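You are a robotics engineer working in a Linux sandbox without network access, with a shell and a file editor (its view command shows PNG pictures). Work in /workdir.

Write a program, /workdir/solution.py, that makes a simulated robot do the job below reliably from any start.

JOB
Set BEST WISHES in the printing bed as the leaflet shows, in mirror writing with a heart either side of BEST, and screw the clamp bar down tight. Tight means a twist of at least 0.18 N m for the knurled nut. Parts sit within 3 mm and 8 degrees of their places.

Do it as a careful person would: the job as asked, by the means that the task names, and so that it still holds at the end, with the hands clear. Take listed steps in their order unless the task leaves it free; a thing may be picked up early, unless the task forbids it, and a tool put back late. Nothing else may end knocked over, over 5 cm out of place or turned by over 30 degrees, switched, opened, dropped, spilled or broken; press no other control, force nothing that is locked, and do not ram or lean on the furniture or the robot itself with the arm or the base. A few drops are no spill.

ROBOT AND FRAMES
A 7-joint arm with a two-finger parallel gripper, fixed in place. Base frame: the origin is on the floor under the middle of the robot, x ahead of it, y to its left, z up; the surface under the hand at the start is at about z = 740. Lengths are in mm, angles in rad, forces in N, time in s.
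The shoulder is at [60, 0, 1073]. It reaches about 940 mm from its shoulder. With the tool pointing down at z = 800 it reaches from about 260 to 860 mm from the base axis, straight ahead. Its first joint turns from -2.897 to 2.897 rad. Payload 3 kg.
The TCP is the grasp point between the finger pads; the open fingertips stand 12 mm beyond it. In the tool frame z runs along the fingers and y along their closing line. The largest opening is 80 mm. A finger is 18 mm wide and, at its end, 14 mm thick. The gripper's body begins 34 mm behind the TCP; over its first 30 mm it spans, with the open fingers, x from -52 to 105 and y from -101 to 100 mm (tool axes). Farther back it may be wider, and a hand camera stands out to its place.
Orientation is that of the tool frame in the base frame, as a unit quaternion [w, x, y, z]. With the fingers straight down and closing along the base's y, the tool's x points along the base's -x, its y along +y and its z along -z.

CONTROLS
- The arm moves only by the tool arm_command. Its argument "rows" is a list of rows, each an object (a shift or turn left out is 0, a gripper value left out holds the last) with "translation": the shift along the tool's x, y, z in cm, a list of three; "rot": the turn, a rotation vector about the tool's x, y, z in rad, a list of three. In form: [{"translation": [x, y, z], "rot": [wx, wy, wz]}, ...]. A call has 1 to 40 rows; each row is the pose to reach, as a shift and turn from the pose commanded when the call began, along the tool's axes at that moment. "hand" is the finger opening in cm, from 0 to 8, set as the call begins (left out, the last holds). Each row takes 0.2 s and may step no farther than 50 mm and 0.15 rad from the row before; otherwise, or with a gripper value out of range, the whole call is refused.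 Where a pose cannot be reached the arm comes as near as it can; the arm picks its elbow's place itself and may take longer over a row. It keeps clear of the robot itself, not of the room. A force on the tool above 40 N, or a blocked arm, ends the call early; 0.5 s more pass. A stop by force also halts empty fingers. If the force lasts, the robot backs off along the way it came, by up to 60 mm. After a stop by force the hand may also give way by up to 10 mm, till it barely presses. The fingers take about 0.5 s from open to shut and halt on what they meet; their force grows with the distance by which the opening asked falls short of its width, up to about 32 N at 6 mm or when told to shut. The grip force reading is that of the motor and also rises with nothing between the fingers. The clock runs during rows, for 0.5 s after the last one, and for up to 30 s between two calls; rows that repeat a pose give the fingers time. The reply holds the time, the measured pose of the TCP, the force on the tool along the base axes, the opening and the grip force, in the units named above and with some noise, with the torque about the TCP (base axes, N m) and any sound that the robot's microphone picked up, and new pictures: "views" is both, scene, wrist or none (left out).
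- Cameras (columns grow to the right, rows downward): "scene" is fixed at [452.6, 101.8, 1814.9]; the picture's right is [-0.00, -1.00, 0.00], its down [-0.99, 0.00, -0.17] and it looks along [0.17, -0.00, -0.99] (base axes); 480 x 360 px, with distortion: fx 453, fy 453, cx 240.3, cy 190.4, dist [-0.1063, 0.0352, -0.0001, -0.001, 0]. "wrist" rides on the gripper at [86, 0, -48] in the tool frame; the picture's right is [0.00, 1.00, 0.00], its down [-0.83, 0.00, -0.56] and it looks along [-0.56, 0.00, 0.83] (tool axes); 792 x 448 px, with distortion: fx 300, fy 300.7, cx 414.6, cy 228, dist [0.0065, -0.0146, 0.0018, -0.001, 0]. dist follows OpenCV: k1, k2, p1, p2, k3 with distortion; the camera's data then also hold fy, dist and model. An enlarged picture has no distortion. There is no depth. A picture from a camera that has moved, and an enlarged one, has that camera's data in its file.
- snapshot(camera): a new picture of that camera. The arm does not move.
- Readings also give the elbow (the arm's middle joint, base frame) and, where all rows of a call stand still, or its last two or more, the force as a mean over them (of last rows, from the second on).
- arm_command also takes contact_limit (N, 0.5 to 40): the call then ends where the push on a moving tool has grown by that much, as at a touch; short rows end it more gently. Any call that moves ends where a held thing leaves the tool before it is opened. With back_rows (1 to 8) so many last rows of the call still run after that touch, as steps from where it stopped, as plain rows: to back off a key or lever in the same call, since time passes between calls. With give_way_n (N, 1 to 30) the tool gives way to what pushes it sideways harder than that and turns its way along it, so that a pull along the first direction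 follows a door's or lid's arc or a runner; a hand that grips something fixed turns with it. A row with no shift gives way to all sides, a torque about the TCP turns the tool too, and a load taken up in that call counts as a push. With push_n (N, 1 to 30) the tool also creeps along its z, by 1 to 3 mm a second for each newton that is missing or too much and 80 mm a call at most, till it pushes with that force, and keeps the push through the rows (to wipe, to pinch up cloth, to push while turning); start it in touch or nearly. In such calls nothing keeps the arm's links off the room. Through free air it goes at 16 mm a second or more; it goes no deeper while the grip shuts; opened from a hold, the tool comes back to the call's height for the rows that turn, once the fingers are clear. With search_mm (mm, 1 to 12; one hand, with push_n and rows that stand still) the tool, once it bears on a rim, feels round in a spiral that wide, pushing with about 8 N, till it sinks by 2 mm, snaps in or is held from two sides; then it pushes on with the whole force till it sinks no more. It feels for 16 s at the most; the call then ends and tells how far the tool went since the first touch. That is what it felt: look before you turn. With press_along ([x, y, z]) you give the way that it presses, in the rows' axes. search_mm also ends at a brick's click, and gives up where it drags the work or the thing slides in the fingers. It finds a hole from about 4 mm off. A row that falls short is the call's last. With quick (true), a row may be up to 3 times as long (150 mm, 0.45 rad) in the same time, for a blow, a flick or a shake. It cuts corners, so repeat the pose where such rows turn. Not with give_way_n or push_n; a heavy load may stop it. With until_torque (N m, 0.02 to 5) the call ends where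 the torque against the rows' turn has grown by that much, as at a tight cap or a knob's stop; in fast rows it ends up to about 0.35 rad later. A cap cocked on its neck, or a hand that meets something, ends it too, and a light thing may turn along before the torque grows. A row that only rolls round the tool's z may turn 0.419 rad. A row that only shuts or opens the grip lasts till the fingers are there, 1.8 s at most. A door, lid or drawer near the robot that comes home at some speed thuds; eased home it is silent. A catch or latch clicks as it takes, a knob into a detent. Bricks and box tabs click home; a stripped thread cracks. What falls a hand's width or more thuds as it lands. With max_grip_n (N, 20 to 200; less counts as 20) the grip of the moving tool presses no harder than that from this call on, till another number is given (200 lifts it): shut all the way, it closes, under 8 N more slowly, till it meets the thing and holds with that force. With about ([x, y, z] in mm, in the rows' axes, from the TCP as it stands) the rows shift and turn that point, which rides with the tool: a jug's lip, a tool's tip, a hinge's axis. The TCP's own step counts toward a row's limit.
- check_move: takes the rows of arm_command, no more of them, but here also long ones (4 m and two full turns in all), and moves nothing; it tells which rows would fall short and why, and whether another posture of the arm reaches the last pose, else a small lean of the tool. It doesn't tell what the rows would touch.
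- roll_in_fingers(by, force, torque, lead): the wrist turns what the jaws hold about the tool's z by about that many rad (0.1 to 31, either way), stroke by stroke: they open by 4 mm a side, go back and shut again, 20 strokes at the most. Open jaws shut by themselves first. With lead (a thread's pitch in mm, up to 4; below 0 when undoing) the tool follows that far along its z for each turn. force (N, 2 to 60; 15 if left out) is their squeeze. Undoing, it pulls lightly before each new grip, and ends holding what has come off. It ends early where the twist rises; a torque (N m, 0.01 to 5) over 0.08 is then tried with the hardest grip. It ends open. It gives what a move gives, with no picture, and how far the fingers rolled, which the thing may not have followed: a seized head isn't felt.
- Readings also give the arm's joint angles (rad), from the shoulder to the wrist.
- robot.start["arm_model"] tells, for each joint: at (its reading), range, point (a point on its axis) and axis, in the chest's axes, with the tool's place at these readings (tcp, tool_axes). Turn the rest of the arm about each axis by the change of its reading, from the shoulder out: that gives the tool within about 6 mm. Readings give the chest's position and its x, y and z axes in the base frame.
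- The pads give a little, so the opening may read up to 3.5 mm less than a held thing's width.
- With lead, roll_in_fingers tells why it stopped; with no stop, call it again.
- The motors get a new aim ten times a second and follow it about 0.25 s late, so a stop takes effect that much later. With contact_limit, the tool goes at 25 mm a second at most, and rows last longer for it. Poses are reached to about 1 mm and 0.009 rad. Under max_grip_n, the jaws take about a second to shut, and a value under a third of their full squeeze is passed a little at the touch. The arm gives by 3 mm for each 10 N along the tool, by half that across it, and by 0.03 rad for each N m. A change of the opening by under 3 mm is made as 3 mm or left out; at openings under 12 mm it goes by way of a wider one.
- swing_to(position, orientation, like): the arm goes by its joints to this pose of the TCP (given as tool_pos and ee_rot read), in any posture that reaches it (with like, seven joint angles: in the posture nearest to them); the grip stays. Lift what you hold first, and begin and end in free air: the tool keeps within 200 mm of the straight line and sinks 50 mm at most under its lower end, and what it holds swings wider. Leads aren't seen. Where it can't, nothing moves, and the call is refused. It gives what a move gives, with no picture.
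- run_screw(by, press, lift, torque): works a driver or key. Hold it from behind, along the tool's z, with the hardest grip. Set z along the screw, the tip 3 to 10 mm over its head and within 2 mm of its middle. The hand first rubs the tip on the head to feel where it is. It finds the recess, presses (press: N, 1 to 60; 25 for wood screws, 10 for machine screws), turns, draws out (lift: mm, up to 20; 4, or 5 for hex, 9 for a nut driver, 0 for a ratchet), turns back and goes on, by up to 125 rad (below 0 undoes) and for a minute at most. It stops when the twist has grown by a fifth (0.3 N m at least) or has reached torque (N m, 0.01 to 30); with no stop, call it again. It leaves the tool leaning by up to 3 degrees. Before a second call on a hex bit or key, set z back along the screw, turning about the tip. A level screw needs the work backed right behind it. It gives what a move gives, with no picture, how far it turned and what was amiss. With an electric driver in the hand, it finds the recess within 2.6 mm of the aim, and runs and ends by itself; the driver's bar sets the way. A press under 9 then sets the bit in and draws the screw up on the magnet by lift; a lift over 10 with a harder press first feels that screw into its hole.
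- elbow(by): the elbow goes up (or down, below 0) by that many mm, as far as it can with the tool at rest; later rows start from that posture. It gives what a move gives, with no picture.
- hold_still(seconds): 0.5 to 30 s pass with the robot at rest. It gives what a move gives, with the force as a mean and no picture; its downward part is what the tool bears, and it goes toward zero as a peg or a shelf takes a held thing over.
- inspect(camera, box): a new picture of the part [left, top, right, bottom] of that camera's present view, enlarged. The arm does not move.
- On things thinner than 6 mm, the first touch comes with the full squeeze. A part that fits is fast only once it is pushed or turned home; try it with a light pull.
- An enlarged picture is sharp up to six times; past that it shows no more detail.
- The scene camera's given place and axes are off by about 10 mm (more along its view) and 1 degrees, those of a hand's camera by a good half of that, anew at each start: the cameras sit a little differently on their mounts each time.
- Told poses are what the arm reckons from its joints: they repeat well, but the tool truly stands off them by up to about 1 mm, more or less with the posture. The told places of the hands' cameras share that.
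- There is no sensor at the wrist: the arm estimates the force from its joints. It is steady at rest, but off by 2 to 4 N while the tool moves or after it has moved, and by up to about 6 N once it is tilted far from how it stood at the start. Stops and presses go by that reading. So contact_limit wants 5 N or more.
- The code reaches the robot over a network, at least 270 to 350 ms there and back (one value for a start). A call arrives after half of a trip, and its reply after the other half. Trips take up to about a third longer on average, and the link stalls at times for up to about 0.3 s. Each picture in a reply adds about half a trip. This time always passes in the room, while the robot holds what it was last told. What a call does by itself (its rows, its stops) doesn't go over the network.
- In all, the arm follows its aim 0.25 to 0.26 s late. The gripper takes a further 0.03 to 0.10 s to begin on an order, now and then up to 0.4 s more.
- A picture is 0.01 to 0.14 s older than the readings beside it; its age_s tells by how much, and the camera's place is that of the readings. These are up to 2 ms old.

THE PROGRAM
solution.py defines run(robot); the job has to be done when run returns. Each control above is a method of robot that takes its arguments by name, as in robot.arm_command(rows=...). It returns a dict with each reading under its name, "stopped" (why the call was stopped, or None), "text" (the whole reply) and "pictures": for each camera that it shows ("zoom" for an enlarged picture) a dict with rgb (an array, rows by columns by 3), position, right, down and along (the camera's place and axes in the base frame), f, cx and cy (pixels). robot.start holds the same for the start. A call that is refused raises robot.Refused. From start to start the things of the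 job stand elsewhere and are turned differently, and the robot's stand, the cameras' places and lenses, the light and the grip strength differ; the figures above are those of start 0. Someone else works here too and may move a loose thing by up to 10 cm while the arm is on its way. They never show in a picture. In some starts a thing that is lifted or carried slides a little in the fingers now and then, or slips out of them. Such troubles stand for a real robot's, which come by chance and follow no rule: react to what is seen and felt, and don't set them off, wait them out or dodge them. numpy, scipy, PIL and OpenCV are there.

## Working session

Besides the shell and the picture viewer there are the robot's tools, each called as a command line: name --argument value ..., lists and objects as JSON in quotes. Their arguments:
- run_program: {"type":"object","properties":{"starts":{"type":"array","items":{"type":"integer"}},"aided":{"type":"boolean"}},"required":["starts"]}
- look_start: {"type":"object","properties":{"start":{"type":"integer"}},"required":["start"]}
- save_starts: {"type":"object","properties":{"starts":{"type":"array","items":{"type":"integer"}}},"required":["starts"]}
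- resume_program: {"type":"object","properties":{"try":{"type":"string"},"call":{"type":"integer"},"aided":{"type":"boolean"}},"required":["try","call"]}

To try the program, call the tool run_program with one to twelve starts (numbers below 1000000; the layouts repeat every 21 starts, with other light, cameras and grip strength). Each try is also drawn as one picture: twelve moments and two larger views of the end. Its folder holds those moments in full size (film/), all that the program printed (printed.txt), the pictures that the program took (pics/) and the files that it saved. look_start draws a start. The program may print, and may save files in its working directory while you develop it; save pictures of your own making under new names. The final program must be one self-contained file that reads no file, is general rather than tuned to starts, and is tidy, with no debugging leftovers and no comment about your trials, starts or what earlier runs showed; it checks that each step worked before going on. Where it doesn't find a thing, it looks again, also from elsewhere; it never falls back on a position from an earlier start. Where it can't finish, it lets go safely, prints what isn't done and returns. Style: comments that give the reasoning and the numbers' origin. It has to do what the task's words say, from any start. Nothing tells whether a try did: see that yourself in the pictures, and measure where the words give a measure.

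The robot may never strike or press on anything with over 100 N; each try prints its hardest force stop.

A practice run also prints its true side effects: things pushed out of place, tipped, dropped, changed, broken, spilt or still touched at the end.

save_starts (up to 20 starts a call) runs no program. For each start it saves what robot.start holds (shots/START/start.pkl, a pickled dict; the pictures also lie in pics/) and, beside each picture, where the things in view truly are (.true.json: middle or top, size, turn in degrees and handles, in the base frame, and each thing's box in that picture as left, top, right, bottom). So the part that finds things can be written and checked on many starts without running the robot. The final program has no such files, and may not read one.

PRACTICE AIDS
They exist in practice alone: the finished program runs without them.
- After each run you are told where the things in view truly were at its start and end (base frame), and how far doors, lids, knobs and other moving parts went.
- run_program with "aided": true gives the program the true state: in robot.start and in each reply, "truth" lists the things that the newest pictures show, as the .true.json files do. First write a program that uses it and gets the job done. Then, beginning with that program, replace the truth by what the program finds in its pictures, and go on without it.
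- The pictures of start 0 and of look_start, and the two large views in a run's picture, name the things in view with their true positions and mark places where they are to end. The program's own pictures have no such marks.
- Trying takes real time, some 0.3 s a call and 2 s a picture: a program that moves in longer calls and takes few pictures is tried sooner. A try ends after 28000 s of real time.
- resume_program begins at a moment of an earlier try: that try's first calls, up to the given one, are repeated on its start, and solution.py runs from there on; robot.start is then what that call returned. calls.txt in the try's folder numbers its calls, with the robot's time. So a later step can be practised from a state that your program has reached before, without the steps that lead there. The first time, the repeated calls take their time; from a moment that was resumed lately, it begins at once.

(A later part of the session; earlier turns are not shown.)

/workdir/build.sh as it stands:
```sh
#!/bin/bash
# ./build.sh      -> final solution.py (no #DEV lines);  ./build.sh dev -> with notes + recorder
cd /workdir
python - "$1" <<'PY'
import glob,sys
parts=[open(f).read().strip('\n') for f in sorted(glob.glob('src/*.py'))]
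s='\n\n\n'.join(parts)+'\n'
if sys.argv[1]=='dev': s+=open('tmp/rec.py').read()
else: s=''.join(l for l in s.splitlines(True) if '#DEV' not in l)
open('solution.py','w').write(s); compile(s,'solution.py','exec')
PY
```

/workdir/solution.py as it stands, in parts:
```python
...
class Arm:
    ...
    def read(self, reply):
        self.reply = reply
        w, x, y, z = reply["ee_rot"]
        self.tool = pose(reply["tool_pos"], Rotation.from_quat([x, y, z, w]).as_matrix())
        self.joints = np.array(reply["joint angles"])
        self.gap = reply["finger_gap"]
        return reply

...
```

run_program --starts '[2101,2102,2103,2107,2114,2118]' --aided true

```text
start 2101: the program ran to its end; ended at 2001 s after 823 calls; force stops 0; side effects: none; picture: runs/034_start2101/film.png
truly, at the start (base frame, mm): printing bed middle [701.0, 47.0, 763.0], turned -89.0 degrees; heart block middle [690.0, -131.0, 764.0], turned -121.0 degrees; letter b block middle [644.0, 310.0, 764.0], turned -90.0 degrees; letter e block middle [725.0, 282.0, 764.0], turned 70.0 degrees; letter s block middle [511.0, -166.0, 764.0], turned 72.0 degrees; letter t block middle [765.0, -252.0, 764.0], turned -171.0 degrees; heart block middle [666.0, 236.0, 764.0], turned -171.0 degrees; letter w block middle [568.0, -232.0, 764.0], turned 136.0 degrees; letter i block middle [625.0, 416.0, 764.0], turned 159.0 degrees; letter s block middle [744.0, -106.0, 764.0], turned 23.0 degrees; letter h block middle [664.0, -202.0, 764.0], turned 24.0 degrees; letter e block middle [784.0, 187.0, 764.0], turned -164.0 degrees; letter s block middle [585.0, 126.0, 764.0], turned -47.0 degrees; clamp bar middle [498.0, 209.0, 756.0], turned 85.0 degrees; knurled nut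 middle [676.0, 405.0, 755.0], turned -148.0 degrees; knurled nut middle [809.0, -190.0, 755.0], turned -63.0 degrees
truly, at the end (base frame, mm): printing bed middle [701.0, 47.0, 763.0], turned -89.0 degrees; heart block middle [733.0, 96.0, 772.0], turned -90.0 degrees; letter b block middle [734.0, 19.0, 772.0], turned -89.0 degrees; letter e block middle [734.0, 38.0, 772.0], turned -89.0 degrees; letter s block middle [733.0, 58.0, 772.0], turned -89.0 degrees; letter t block middle [733.0, 77.0, 772.0], turned -90.0 degrees; heart block middle [734.0, 0.0, 772.0], turned -89.0 degrees; letter w block middle [669.0, -7.0, 774.0], turned -89.0 degrees; letter i block middle [669.0, 12.0, 774.0], turned 91.0 degrees; letter s block middle [566.0, 32.0, 764.0], turned 120.0 degrees; letter h block middle [664.0, -202.0, 764.0], turned 24.0 degrees; letter e block middle [785.0, 187.0, 764.0], turned -164.0 degrees; letter s block middle [669.0, 32.0, 774.0], turned -89.0 degrees; clamp bar middle [498.0, 209.0, 756.0], turned 85.0 degrees; knurled nut middle [677.0, 405.0, 755.0], turned -148.0 degrees; knurled nut middle [809.0, -190.0, 755.0], turned -63.0 degrees
Setback: test drop of T
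Setback: the T isn't where it was
Setback: test drop of S
Setback: the S won't go into its place
Setback: the S won't go into its place
Setback: the S isn't where it was
Setback: the S won't go into its place
Setback: the S won't go into its place
Setback: the S won't go into its place
Setback: the S won't go into its place
Not done: W, I, S, H, E, S, bar, nut, nut
cpu 501 calls 823

start 2102: the program ran to its end; ended at 1362 s after 615 calls; force stops 1, the hardest at 40 N; side effects: none; picture: runs/034_start2102/film.png
truly, at the start (base frame, mm): printing bed middle [715.0, 100.0, 763.0], turned -90.0 degrees; heart block middle [622.0, -38.0, 764.0], turned -26.0 degrees; letter b block middle [760.0, 388.0, 764.0], turned 75.0 degrees; letter e block middle [749.0, 235.0, 764.0], turned 109.0 degrees; letter s block middle [603.0, 51.0, 764.0], turned -106.0 degrees; letter t block middle [622.0, -284.0, 764.0], turned -117.0 degrees; heart block middle [610.0, 262.0, 764.0], turned -41.0 degrees; letter w block middle [570.0, -192.0, 764.0], turned -68.0 degrees; letter i block middle [669.0, 397.0, 764.0], turned 144.0 degrees; letter s block middle [796.0, -52.0, 764.0], turned 139.0 degrees; letter h block middle [681.0, -292.0, 764.0], turned 140.0 degrees; letter e block middle [733.0, 308.0, 764.0], turned -6.0 degrees; letter s block middle [590.0, 331.0, 764.0], turned 22.0 degrees; clamp bar middle [486.0, 53.0, 756.0], turned 50.0 degrees; knurled nut middle [770.0, 450.0, 755.0], turned -108.0 degrees; knurled nut middle [616.0, -217.0, 755.0], turned 23.0 degrees
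truly, at the end (base frame, mm): printing bed middle [714.0, 101.0, 763.0], turned -90.0 degrees; heart block middle [746.0, 52.0, 772.0], turned -91.0 degrees; letter b block middle [746.0, 72.0, 772.0], turned -91.0 degrees; letter e block middle [682.0, 130.0, 772.0], turned -90.0 degrees; letter s block middle [747.0, 110.0, 772.0], turned -91.0 degrees; letter t block middle [746.0, 130.0, 772.0], turned -90.0 degrees; heart block middle [746.0, 149.0, 772.0], turned -90.0 degrees; letter w block middle [682.0, 52.0, 772.0], turned -90.0 degrees; letter i block middle [682.0, 71.0, 772.0], turned 90.0 degrees; letter s block middle [682.0, 150.0, 772.0], turned -90.0 degrees; letter h block middle [681.0, 111.0, 772.0], turned 90.0 degrees; letter e block middle [747.0, 91.0, 772.0], turned -90.0 degrees; letter s block middle [681.0, 91.0, 772.0], turned -90.0 degrees; clamp bar middle [714.0, 101.0, 774.0], turned 90.0 degrees; knurled nut middle [715.0, 190.0, 778.0], turned -36.0 degrees; knurled nut middle [713.0, 12.0, 777.0], turned 15.0 degrees
Setback: test drop of I
Setback: test drop of I
Setback: test drop of nut
The type is set and the clamp bar is screwed down.
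cpu 118 calls 615

start 2103: the program ran to its end; ended at 1805 s after 786 calls; force stops 0; side effects: none; picture: runs/034_start2103/film.png
truly, at the start (base frame, mm): printing bed middle [715.0, 150.0, 763.0], turned -90.0 degrees; heart block middle [754.0, 15.0, 764.0], turned -107.0 degrees; letter b block middle [610.0, 390.0, 764.0], turned 61.0 degrees; letter e block middle [761.0, 290.0, 764.0], turned 96.0 degrees; letter s block middle [507.0, 179.0, 764.0], turned -70.0 degrees; letter t block middle [846.0, -108.0, 759.0], turned -101.0 degrees; heart block middle [710.0, 301.0, 764.0], turned 21.0 degrees; letter w block middle [542.0, 99.0, 764.0], turned 80.0 degrees; letter i block middle [654.0, 543.0, 764.0], turned -61.0 degrees; letter s block middle [653.0, 9.0, 764.0], turned 153.0 degrees; letter h block middle [762.0, -179.0, 764.0], turned 152.0 degrees; letter e block middle [659.0, 343.0, 764.0], turned -56.0 degrees; letter s block middle [524.0, 131.0, 764.0], turned -84.0 degrees; clamp bar middle [466.0, -63.0, 754.0], turned 111.0 degrees; knurled nut middle [616.0, 466.0, 755.0], turned 23.0 degrees; knurled nut middle [736.0, -236.0, 755.0], turned 48.0 degrees
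truly, at the end (base frame, mm): printing bed middle [713.0, 150.0, 763.0], turned -89.0 degrees; heart block middle [745.0, 198.0, 772.0], turned -89.0 degrees; letter b block middle [746.0, 121.0, 772.0], turned -89.0 degrees; letter e block middle [680.0, 179.0, 772.0], turned -89.0 degrees; letter s block middle [745.0, 160.0, 772.0], turned -88.0 degrees; letter t block middle [745.0, 179.0, 772.0], turned -89.0 degrees; heart block middle [746.0, 101.0, 772.0], turned -89.0 degrees; letter w block middle [682.0, 101.0, 772.0], turned -89.0 degrees; letter i block middle [681.0, 119.0, 772.0], turned 91.0 degrees; letter s block middle [680.0, 139.0, 772.0], turned -89.0 degrees; letter h block middle [680.0, 159.0, 772.0], turned 91.0 degrees; letter e block middle [746.0, 140.0, 772.0], turned -89.0 degrees; letter s block middle [680.0, 198.0, 772.0], turned -89.0 degrees; clamp bar middle [713.0, 149.0, 775.0], turned 91.0 degrees; knurled nut middle [714.0, 61.0, 777.0], turned -153.0 degrees; knurled nut middle [675.0, 73.0, 763.0], turned 47.0 degrees
Setback: the S has left the fingers
Setback: test drop of I
Setback: test drop of S
Setback: test drop of nut
Setback: no nut can be reached
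Setback: no nut can be reached
Setback: no nut can be found
Setback: no nut can be reached
Setback: no nut can be reached
Setback: no nut can be found
Setback: no nut can be reached
Setback: no nut can be reached
Not done: nut
cpu 246 calls 786

start 2107: the program ran to its end; ended at 1765 s after 796 calls; force stops 0; side effects: none; picture: runs/034_start2107/film.png
truly, at the start (base frame, mm): printing bed middle [628.0, 128.0, 763.0], turned -65.0 degrees; heart block middle [730.0, -62.0, 764.0], turned -134.0 degrees; letter b block middle [714.0, 403.0, 764.0], turned 127.0 degrees; letter e block middle [742.0, 352.0, 764.0], turned -60.0 degrees; letter s block middle [477.0, -57.0, 756.0], turned -2.0 degrees; letter t block middle [659.0, -129.0, 764.0], turned -103.0 degrees; heart block middle [804.0, 267.0, 764.0], turned -2.0 degrees; letter w block middle [373.0, -61.0, 756.0], turned -136.0 degrees; letter i block middle [772.0, 469.0, 764.0], turned -81.0 degrees; letter s block middle [768.0, 0.0, 764.0], turned -143.0 degrees; letter h block middle [733.0, -210.0, 764.0], turned -177.0 degrees; letter e block middle [736.0, 304.0, 764.0], turned 164.0 degrees; letter s block middle [553.0, 459.0, 764.0], turned 140.0 degrees; clamp bar middle [479.0, 341.0, 755.0], turned 83.0 degrees; knurled nut middle [702.0, 548.0, 755.0], turned 173.0 degrees; knurled nut middle [691.0, -216.0, 755.0], turned -55.0 degrees
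truly, at the end (base frame, mm): printing bed middle [630.0, 145.0, 763.0], turned -124.0 degrees; heart block middle [684.0, 167.0, 772.0], turned -124.0 degrees; letter b block middle [641.0, 103.0, 772.0], turned -124.0 degrees; letter e block middle [620.0, 187.0, 772.0], turned -125.0 degrees; letter s block middle [598.0, 155.0, 772.0], turned -123.0 degrees; letter t block middle [673.0, 151.0, 772.0], turned -123.0 degrees; heart block middle [630.0, 87.0, 772.0], turned -124.0 degrees; letter w block middle [577.0, 122.0, 772.0], turned -124.0 degrees; letter i block middle [587.0, 138.0, 772.0], turned -124.0 degrees; letter s block middle [630.0, 203.0, 772.0], turned -124.0 degrees; letter h block middle [609.0, 170.0, 772.0], turned -124.0 degrees; letter e block middle [652.0, 118.0, 772.0], turned -124.0 degrees; letter s block middle [663.0, 134.0, 772.0], turned -123.0 degrees; clamp bar middle [630.0, 145.0, 774.0], turned 56.0 degrees; knurled nut middle [580.0, 71.0, 777.0], turned -51.0 degrees; knurled nut middle [680.0, 219.0, 778.0], turned 30.0 degrees
Setback: the E isn't where it was
Setback: test drop of heart
Setback: test drop of H
Setback: test drop of nut
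Setback: no nut can be found
Setback: no nut can be found
Setback: the nut has left the fingers
The type is set and the clamp bar is screwed down.
cpu 163 calls 796

start 2114: the program ran to its end; ended at 1716 s after 777 calls; force stops 0; side effects: none; picture: runs/034_start2114/film.png
truly, at the start (base frame, mm): printing bed middle [715.0, 50.0, 763.0], turned -90.0 degrees; heart block middle [803.0, 81.0, 764.0], turned -177.0 degrees; letter b block middle [716.0, 390.0, 764.0], turned -76.0 degrees; letter e block middle [700.0, 254.0, 764.0], turned 84.0 degrees; letter s block middle [497.0, -185.0, 764.0], turned -108.0 degrees; letter t block middle [652.0, -360.0, 764.0], turned 75.0 degrees; heart block middle [799.0, 172.0, 764.0], turned 23.0 degrees; letter w block middle [502.0, -258.0, 764.0], turned 115.0 degrees; letter i block middle [760.0, 382.0, 764.0], turned -111.0 degrees; letter s block middle [611.0, -63.0, 764.0], turned -166.0 degrees; letter h block middle [807.0, -277.0, 764.0], turned 147.0 degrees; letter e block middle [641.0, 204.0, 764.0], turned 73.0 degrees; letter s block middle [561.0, 402.0, 764.0], turned -65.0 degrees; clamp bar middle [483.0, 109.0, 755.0], turned -89.0 degrees; knurled nut middle [690.0, 463.0, 755.0], turned -96.0 degrees; knurled nut middle [708.0, -253.0, 755.0], turned -36.0 degrees
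truly, at the end (base frame, mm): printing bed middle [715.0, 51.0, 763.0], turned -90.0 degrees; heart block middle [747.0, 99.0, 772.0], turned -91.0 degrees; letter b block middle [747.0, 21.0, 772.0], turned -91.0 degrees; letter e block middle [682.0, 80.0, 772.0], turned -90.0 degrees; letter s block middle [683.0, 41.0, 772.0], turned -90.0 degrees; letter t block middle [748.0, 80.0, 772.0], turned -91.0 degrees; heart block middle [747.0, 2.0, 772.0], turned -91.0 degrees; letter w block middle [683.0, 2.0, 772.0], turned -90.0 degrees; letter i block middle [683.0, 21.0, 772.0], turned -90.0 degrees; letter s block middle [683.0, 100.0, 772.0], turned -90.0 degrees; letter h block middle [682.0, 61.0, 772.0], turned -90.0 degrees; letter e block middle [747.0, 41.0, 772.0], turned -91.0 degrees; letter s block middle [748.0, 60.0, 772.0], turned -91.0 degrees; clamp bar middle [715.0, 50.0, 774.0], turned -90.0 degrees; knurled nut middle [715.0, 140.0, 778.0], turned 171.0 degrees; knurled nut middle [714.0, -38.0, 777.0], turned 178.0 degrees
Setback: test drop of E
Setback: the T has left the fingers
Setback: test drop of H
Setback: the S has left the fingers
Setback: test drop of bar
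Setback: the nut has left the fingers
Setback: the nut has left the fingers
Setback: the nut has left the fingers
The type is set and the clamp bar is screwed down.
cpu 151 calls 777

start 2118: the program ran to its end; ended at 1578 s after 706 calls; force stops 0; side effects: none; picture: runs/034_start2118/film.png
truly, at the start (base frame, mm): printing bed middle [760.0, 104.0, 763.0], turned -90.0 degrees; heart block middle [772.0, -30.0, 764.0], turned 91.0 degrees; letter b block middle [729.0, 436.0, 764.0], turned -112.0 degrees; letter e block middle [765.0, 278.0, 764.0], turned -46.0 degrees; letter s block middle [567.0, 70.0, 764.0], turned -7.0 degrees; letter t block middle [722.0, -216.0, 764.0], turned 71.0 degrees; heart block middle [717.0, 249.0, 764.0], turned 127.0 degrees; letter w block middle [631.0, -36.0, 764.0], turned 173.0 degrees; letter i block middle [698.0, 392.0, 764.0], turned -130.0 degrees; letter s block middle [684.0, -46.0, 764.0], turned 154.0 degrees; letter h block middle [665.0, -180.0, 764.0], turned 102.0 degrees; letter e block middle [841.0, 173.0, 764.0], turned -76.0 degrees; letter s block middle [592.0, 462.0, 764.0], turned -104.0 degrees; clamp bar middle [533.0, 259.0, 756.0], turned -156.0 degrees; knurled nut middle [669.0, 467.0, 755.0], turned 60.0 degrees; knurled nut middle [684.0, -291.0, 755.0], turned -117.0 degrees
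truly, at the end (base frame, mm): printing bed middle [759.0, 103.0, 763.0], turned -90.0 degrees; heart block middle [792.0, 151.0, 772.0], turned -90.0 degrees; letter b block middle [792.0, 73.0, 772.0], turned -91.0 degrees; letter e block middle [727.0, 131.0, 772.0], turned -90.0 degrees; letter s block middle [726.0, 93.0, 772.0], turned -90.0 degrees; letter t block middle [792.0, 131.0, 772.0], turned -90.0 degrees; heart block middle [791.0, 54.0, 772.0], turned -90.0 degrees; letter w block middle [727.0, 54.0, 772.0], turned -90.0 degrees; letter i block middle [727.0, 73.0, 772.0], turned -90.0 degrees; letter s block middle [792.0, 112.0, 772.0], turned -90.0 degrees; letter h block middle [726.0, 113.0, 772.0], turned 90.0 degrees; letter e block middle [792.0, 93.0, 772.0], turned -90.0 degrees; letter s block middle [726.0, 151.0, 772.0], turned -90.0 degrees; clamp bar middle [760.0, 103.0, 774.0], turned -90.0 degrees; knurled nut middle [759.0, 192.0, 778.0], turned -113.0 degrees; knurled nut middle [759.0, 14.0, 777.0], turned 58.0 degrees
Setback: test drop of I
Setback: test drop of S
Setback: the S isn't where it was
Setback: test drop of nut
The type is set and the clamp bar is screwed down.
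cpu 148 calls 706
```

```bash
cd /workdir; grep -n -A48 "DROP S" runs/034_start2101/log.txt | cut -c1-190
```

```text
105:DROP S 8 [ -6.3 -22.2   0. ]
106-## call 254 Setback: test drop of S
107-   bed 0.70 [-0.8 -0.3 -0.1] -0.1 deg 
108-   home I 0.02 [-1.2 -0.3  0.1] [11.5 15.4  0. ] NOT HOME
109-   bed 0.65 [ 0.1 -0.3  0. ] 0.0 deg 
110-   home None -0.02 [-0.6 -0.4  0.1] [15.2 18.3  0. ] NOT HOME
111-   stud 0.15 [702.2 -40.9 783.2]
112-   stud 0.09 [700.9 138.5 775.2]
113-bar 0.66 [498.4 209.8 757. ] [-0.  0.  1.]
114-  examine [707.1  18.7 763. ] 0 []
115-  examine [679.9  46.6 763. ] 1 []
116-   lying 0.45 (None, array([672.6,  17.8, 768.6]), array([ 0.1,  0. , -1. ]))
117-   lying 0.39 None
118-   lying 0.31 None
119-  examine [675.4  21.8 763. ] 1 []
120-   lying 0.39 None
121-   lying 0.40 None
122-   lying 0.54 (None, array([670.1,  17.6, 763.2]), array([-0.1,  0.1, -1. ]))
123-found bed(701,49) bar(498,210) H(667,-201) R(638,-129) O(706,-192) S(746,-106) nut(811,-191) N(784,307) nut(677,406) E(785,188) None(670,18) strangers []
124-move S [ 746.2 -106.4  763. ] w18/27 [-4.   0.  28.5] lean 0>0 seat t=691
125-   hover S 0.71 [-0.3  1.8  0. ] 0.8 deg [0.8 5.5 1. ]
126-   clasp 17.4 [-0.5 -0.   0.1]
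127-   load 0.58 [-0.2  0.3 -0.8] -0.4 | 0.62 [ 0.1  0.4 -1.6] -1.8 | 17.4 
128-   bed 0.64 [0.5 0.3 0.1] 0.1 deg 
129-   stop stopped in row 1: the force on the tool changed by as much as was asked; th [-0.3, -2.6, -0.2]
130-   load 0.65 [-0.   0.1 -0.3] -0.4 | 0.64 [ 0.3  0.  -0.5] -0.1 | 17.4 
131-   bed 0.62 [0.1 0.2 0. ] 0.0 deg 
132-   stop stopped in row 1: the force on the tool changed by as much as was asked; th [-0.9, -0.6, 0.4]
133-   load 0.64 [ 0.2  0.  -0.1] 0.5 | 0.65 [ 0.4  0.  -0.2] 0.7 | 17.4 
134-   bed 0.63 [ 0.   0.1 -0. ] 0.0 deg 
135-   stop stopped in row 1: the force on the tool changed by as much as was asked; th [-1.0, 0.0, -0.4]
136-   load 0.64 [ 0.1 -0.  -0.1] 0.1 | 0.65 [ 0.5 -0.  -0.4] -0.1 | 17.4 
137-   bed 0.62 [ 0.  -0.1 -0. ] 0.1 deg 
138-   stop stopped in row 1: the force on the tool changed by as much as was asked; th [-0.3, 1.4, 1.3]
139-## call 338 Setback: the S won't go into its place
140-   load 0.66 [-0.1 -0.   0.1] 0.1 | 0.66 [-0.3 -0.   0.2] 0.1 | 17.4 
141-   bed 0.71 [-0.5 -0.5 -0.1] -0.2 deg 
142-   home None -0.06 [-0.7  0.7  0.1] [14.7 16.  11.4] NOT HOME
143-   bed 0.62 [-0.2 -0.1  0. ] -0.0 deg 
144-   home None -0.04 [0.8 0.4 0.2] [20.  21.8  0. ] NOT HOME
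145-   stud 0.15 [702.2 -41.2 781.3]
146-   stud 0.10 [701.  138.6 775.1]
147-   elbow -0.70 -> -0.70 0 None
148-bar 0.66 [498.6 210.1 756.9] [-0.  0.  1.]
149-  examine [679.6  39.6 763. ] 1 []
150-   lying 0.28 None
151-   lying 0.36 None
152-   lying 0.33 None
153-  examine [671.   -7.4 763. ] 3 []
```

View /workdir/runs/034_start2101/film.png

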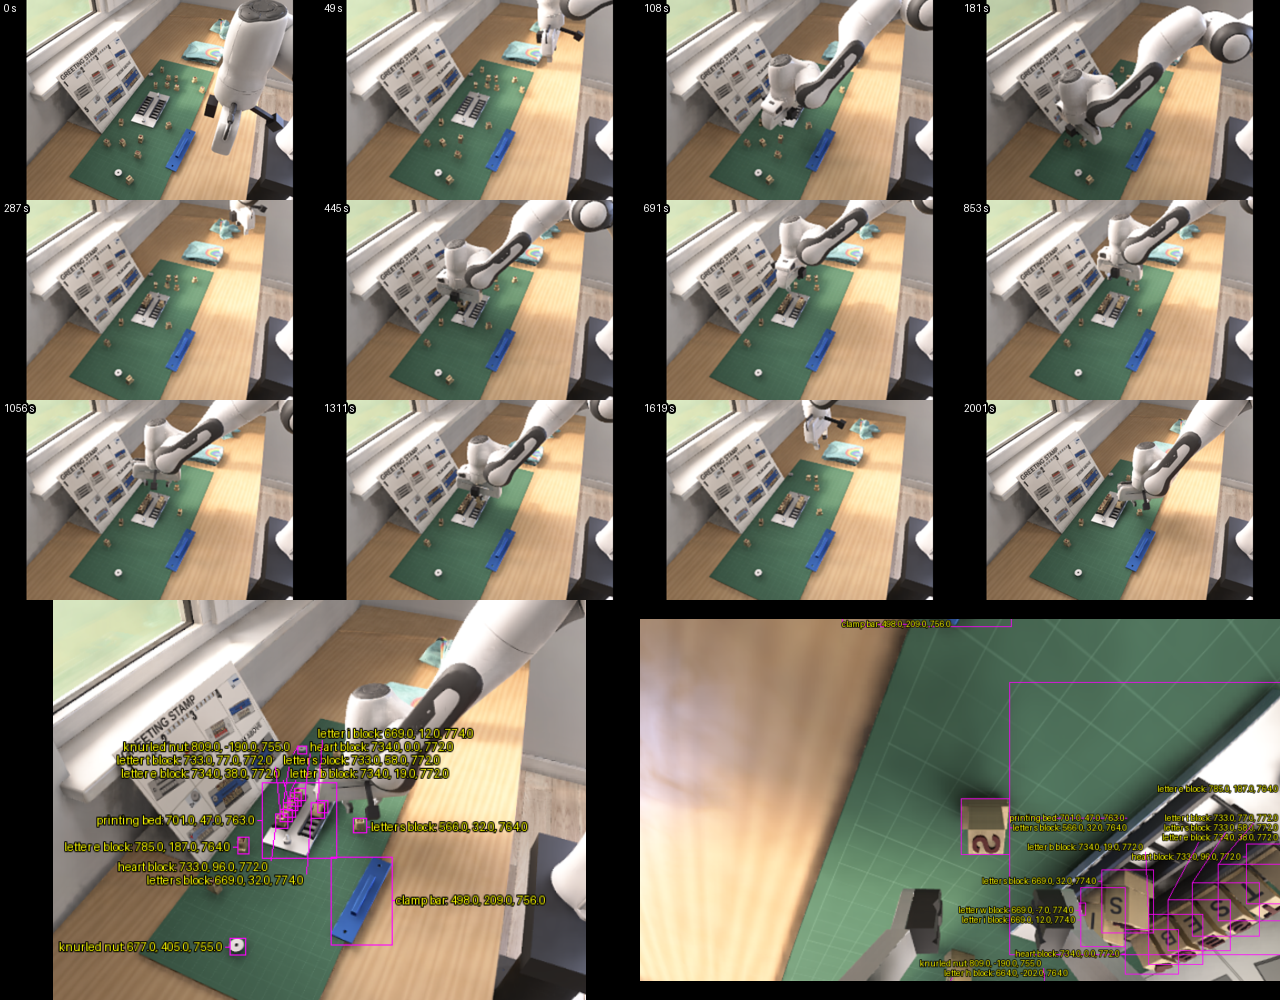

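```bash
cd /workdir && ./build.sh && wc -l solution.py && awk 'length>100' solution.py | head && python -c "import ast;ast.parse(open('solution.py').read())" && ls src tmp runs | head -150
```

```text
2176 solution.py
runs:
002_start1
004_start0
005_start20
006_start0
007_start0
008_start0
009_start0
010_start21
011_start4
012_start0
012_start10
012_start12
012_start14
012_start15
012_start16
012_start17
012_start20
012_start3
012_start5
012_start7
012_start8
013_start1
014_start0
014_start1
015_start1
016_start1
017_start1
018_start1
019_start1
020_start1
021_start1
022_start1
023_start0
023_start2
024_start2
024_start4
025_start3
025_start5
025_start7
025_start8
026_start10
026_start11
026_start12
026_start13
026_start6
026_start9
027_start20
028_start13
028_start14
028_start15
028_start16
028_start20
028_start9
029_start1
030_start17
030_start18
033_start1050
033_start1067
033_start1068
033_start1069
033_start510
033_start516
033_start526
033_start533
034_start2101
034_start2102
034_start2103
034_start2107
034_start2114
034_start2118

src:
a_geom.py
b_parts.py
c_view.py
d_arm.py
e_world.py
f_plan.py
g_work.py
h_job.py

tmp:
a.png
b.png
bed.pkl
cal.pkl
col.py
col2.py
col3.py
collect.py
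dev.py
drop.py
ext.py
fitbed.py
fitbed2.py
fitrest.py
gl.pkl
hand.py
kin.py
l1.txt
l2.txt
lg.sh
loads.py
loads2.py
loads_023_start0.pkl
loads_025_start5.pkl
loads_025_start8.pkl
loads_026_start10.pkl
loads_026_start11.pkl
loads_026_start12.pkl
loads_026_start13.pkl
mat.py
mont.py
p1.py
p2.py
p3.py
p4.py
p5.py
p6.py
r1.py
rec.py
regress.py
rep.py
src_ctx6
sub.py
t1.py
t10.py
t11.py
t12.py
t13.py
t2.py
t3.py
t4.py
t5.py
t6.py
t7.py
t8.py
t9.py
tr.py
v0.py
v13.pkl
v13.py
v13b.py
w0.pkl
w10.pkl
w12.pkl
w14.pkl
w15.pkl
w16.pkl
```

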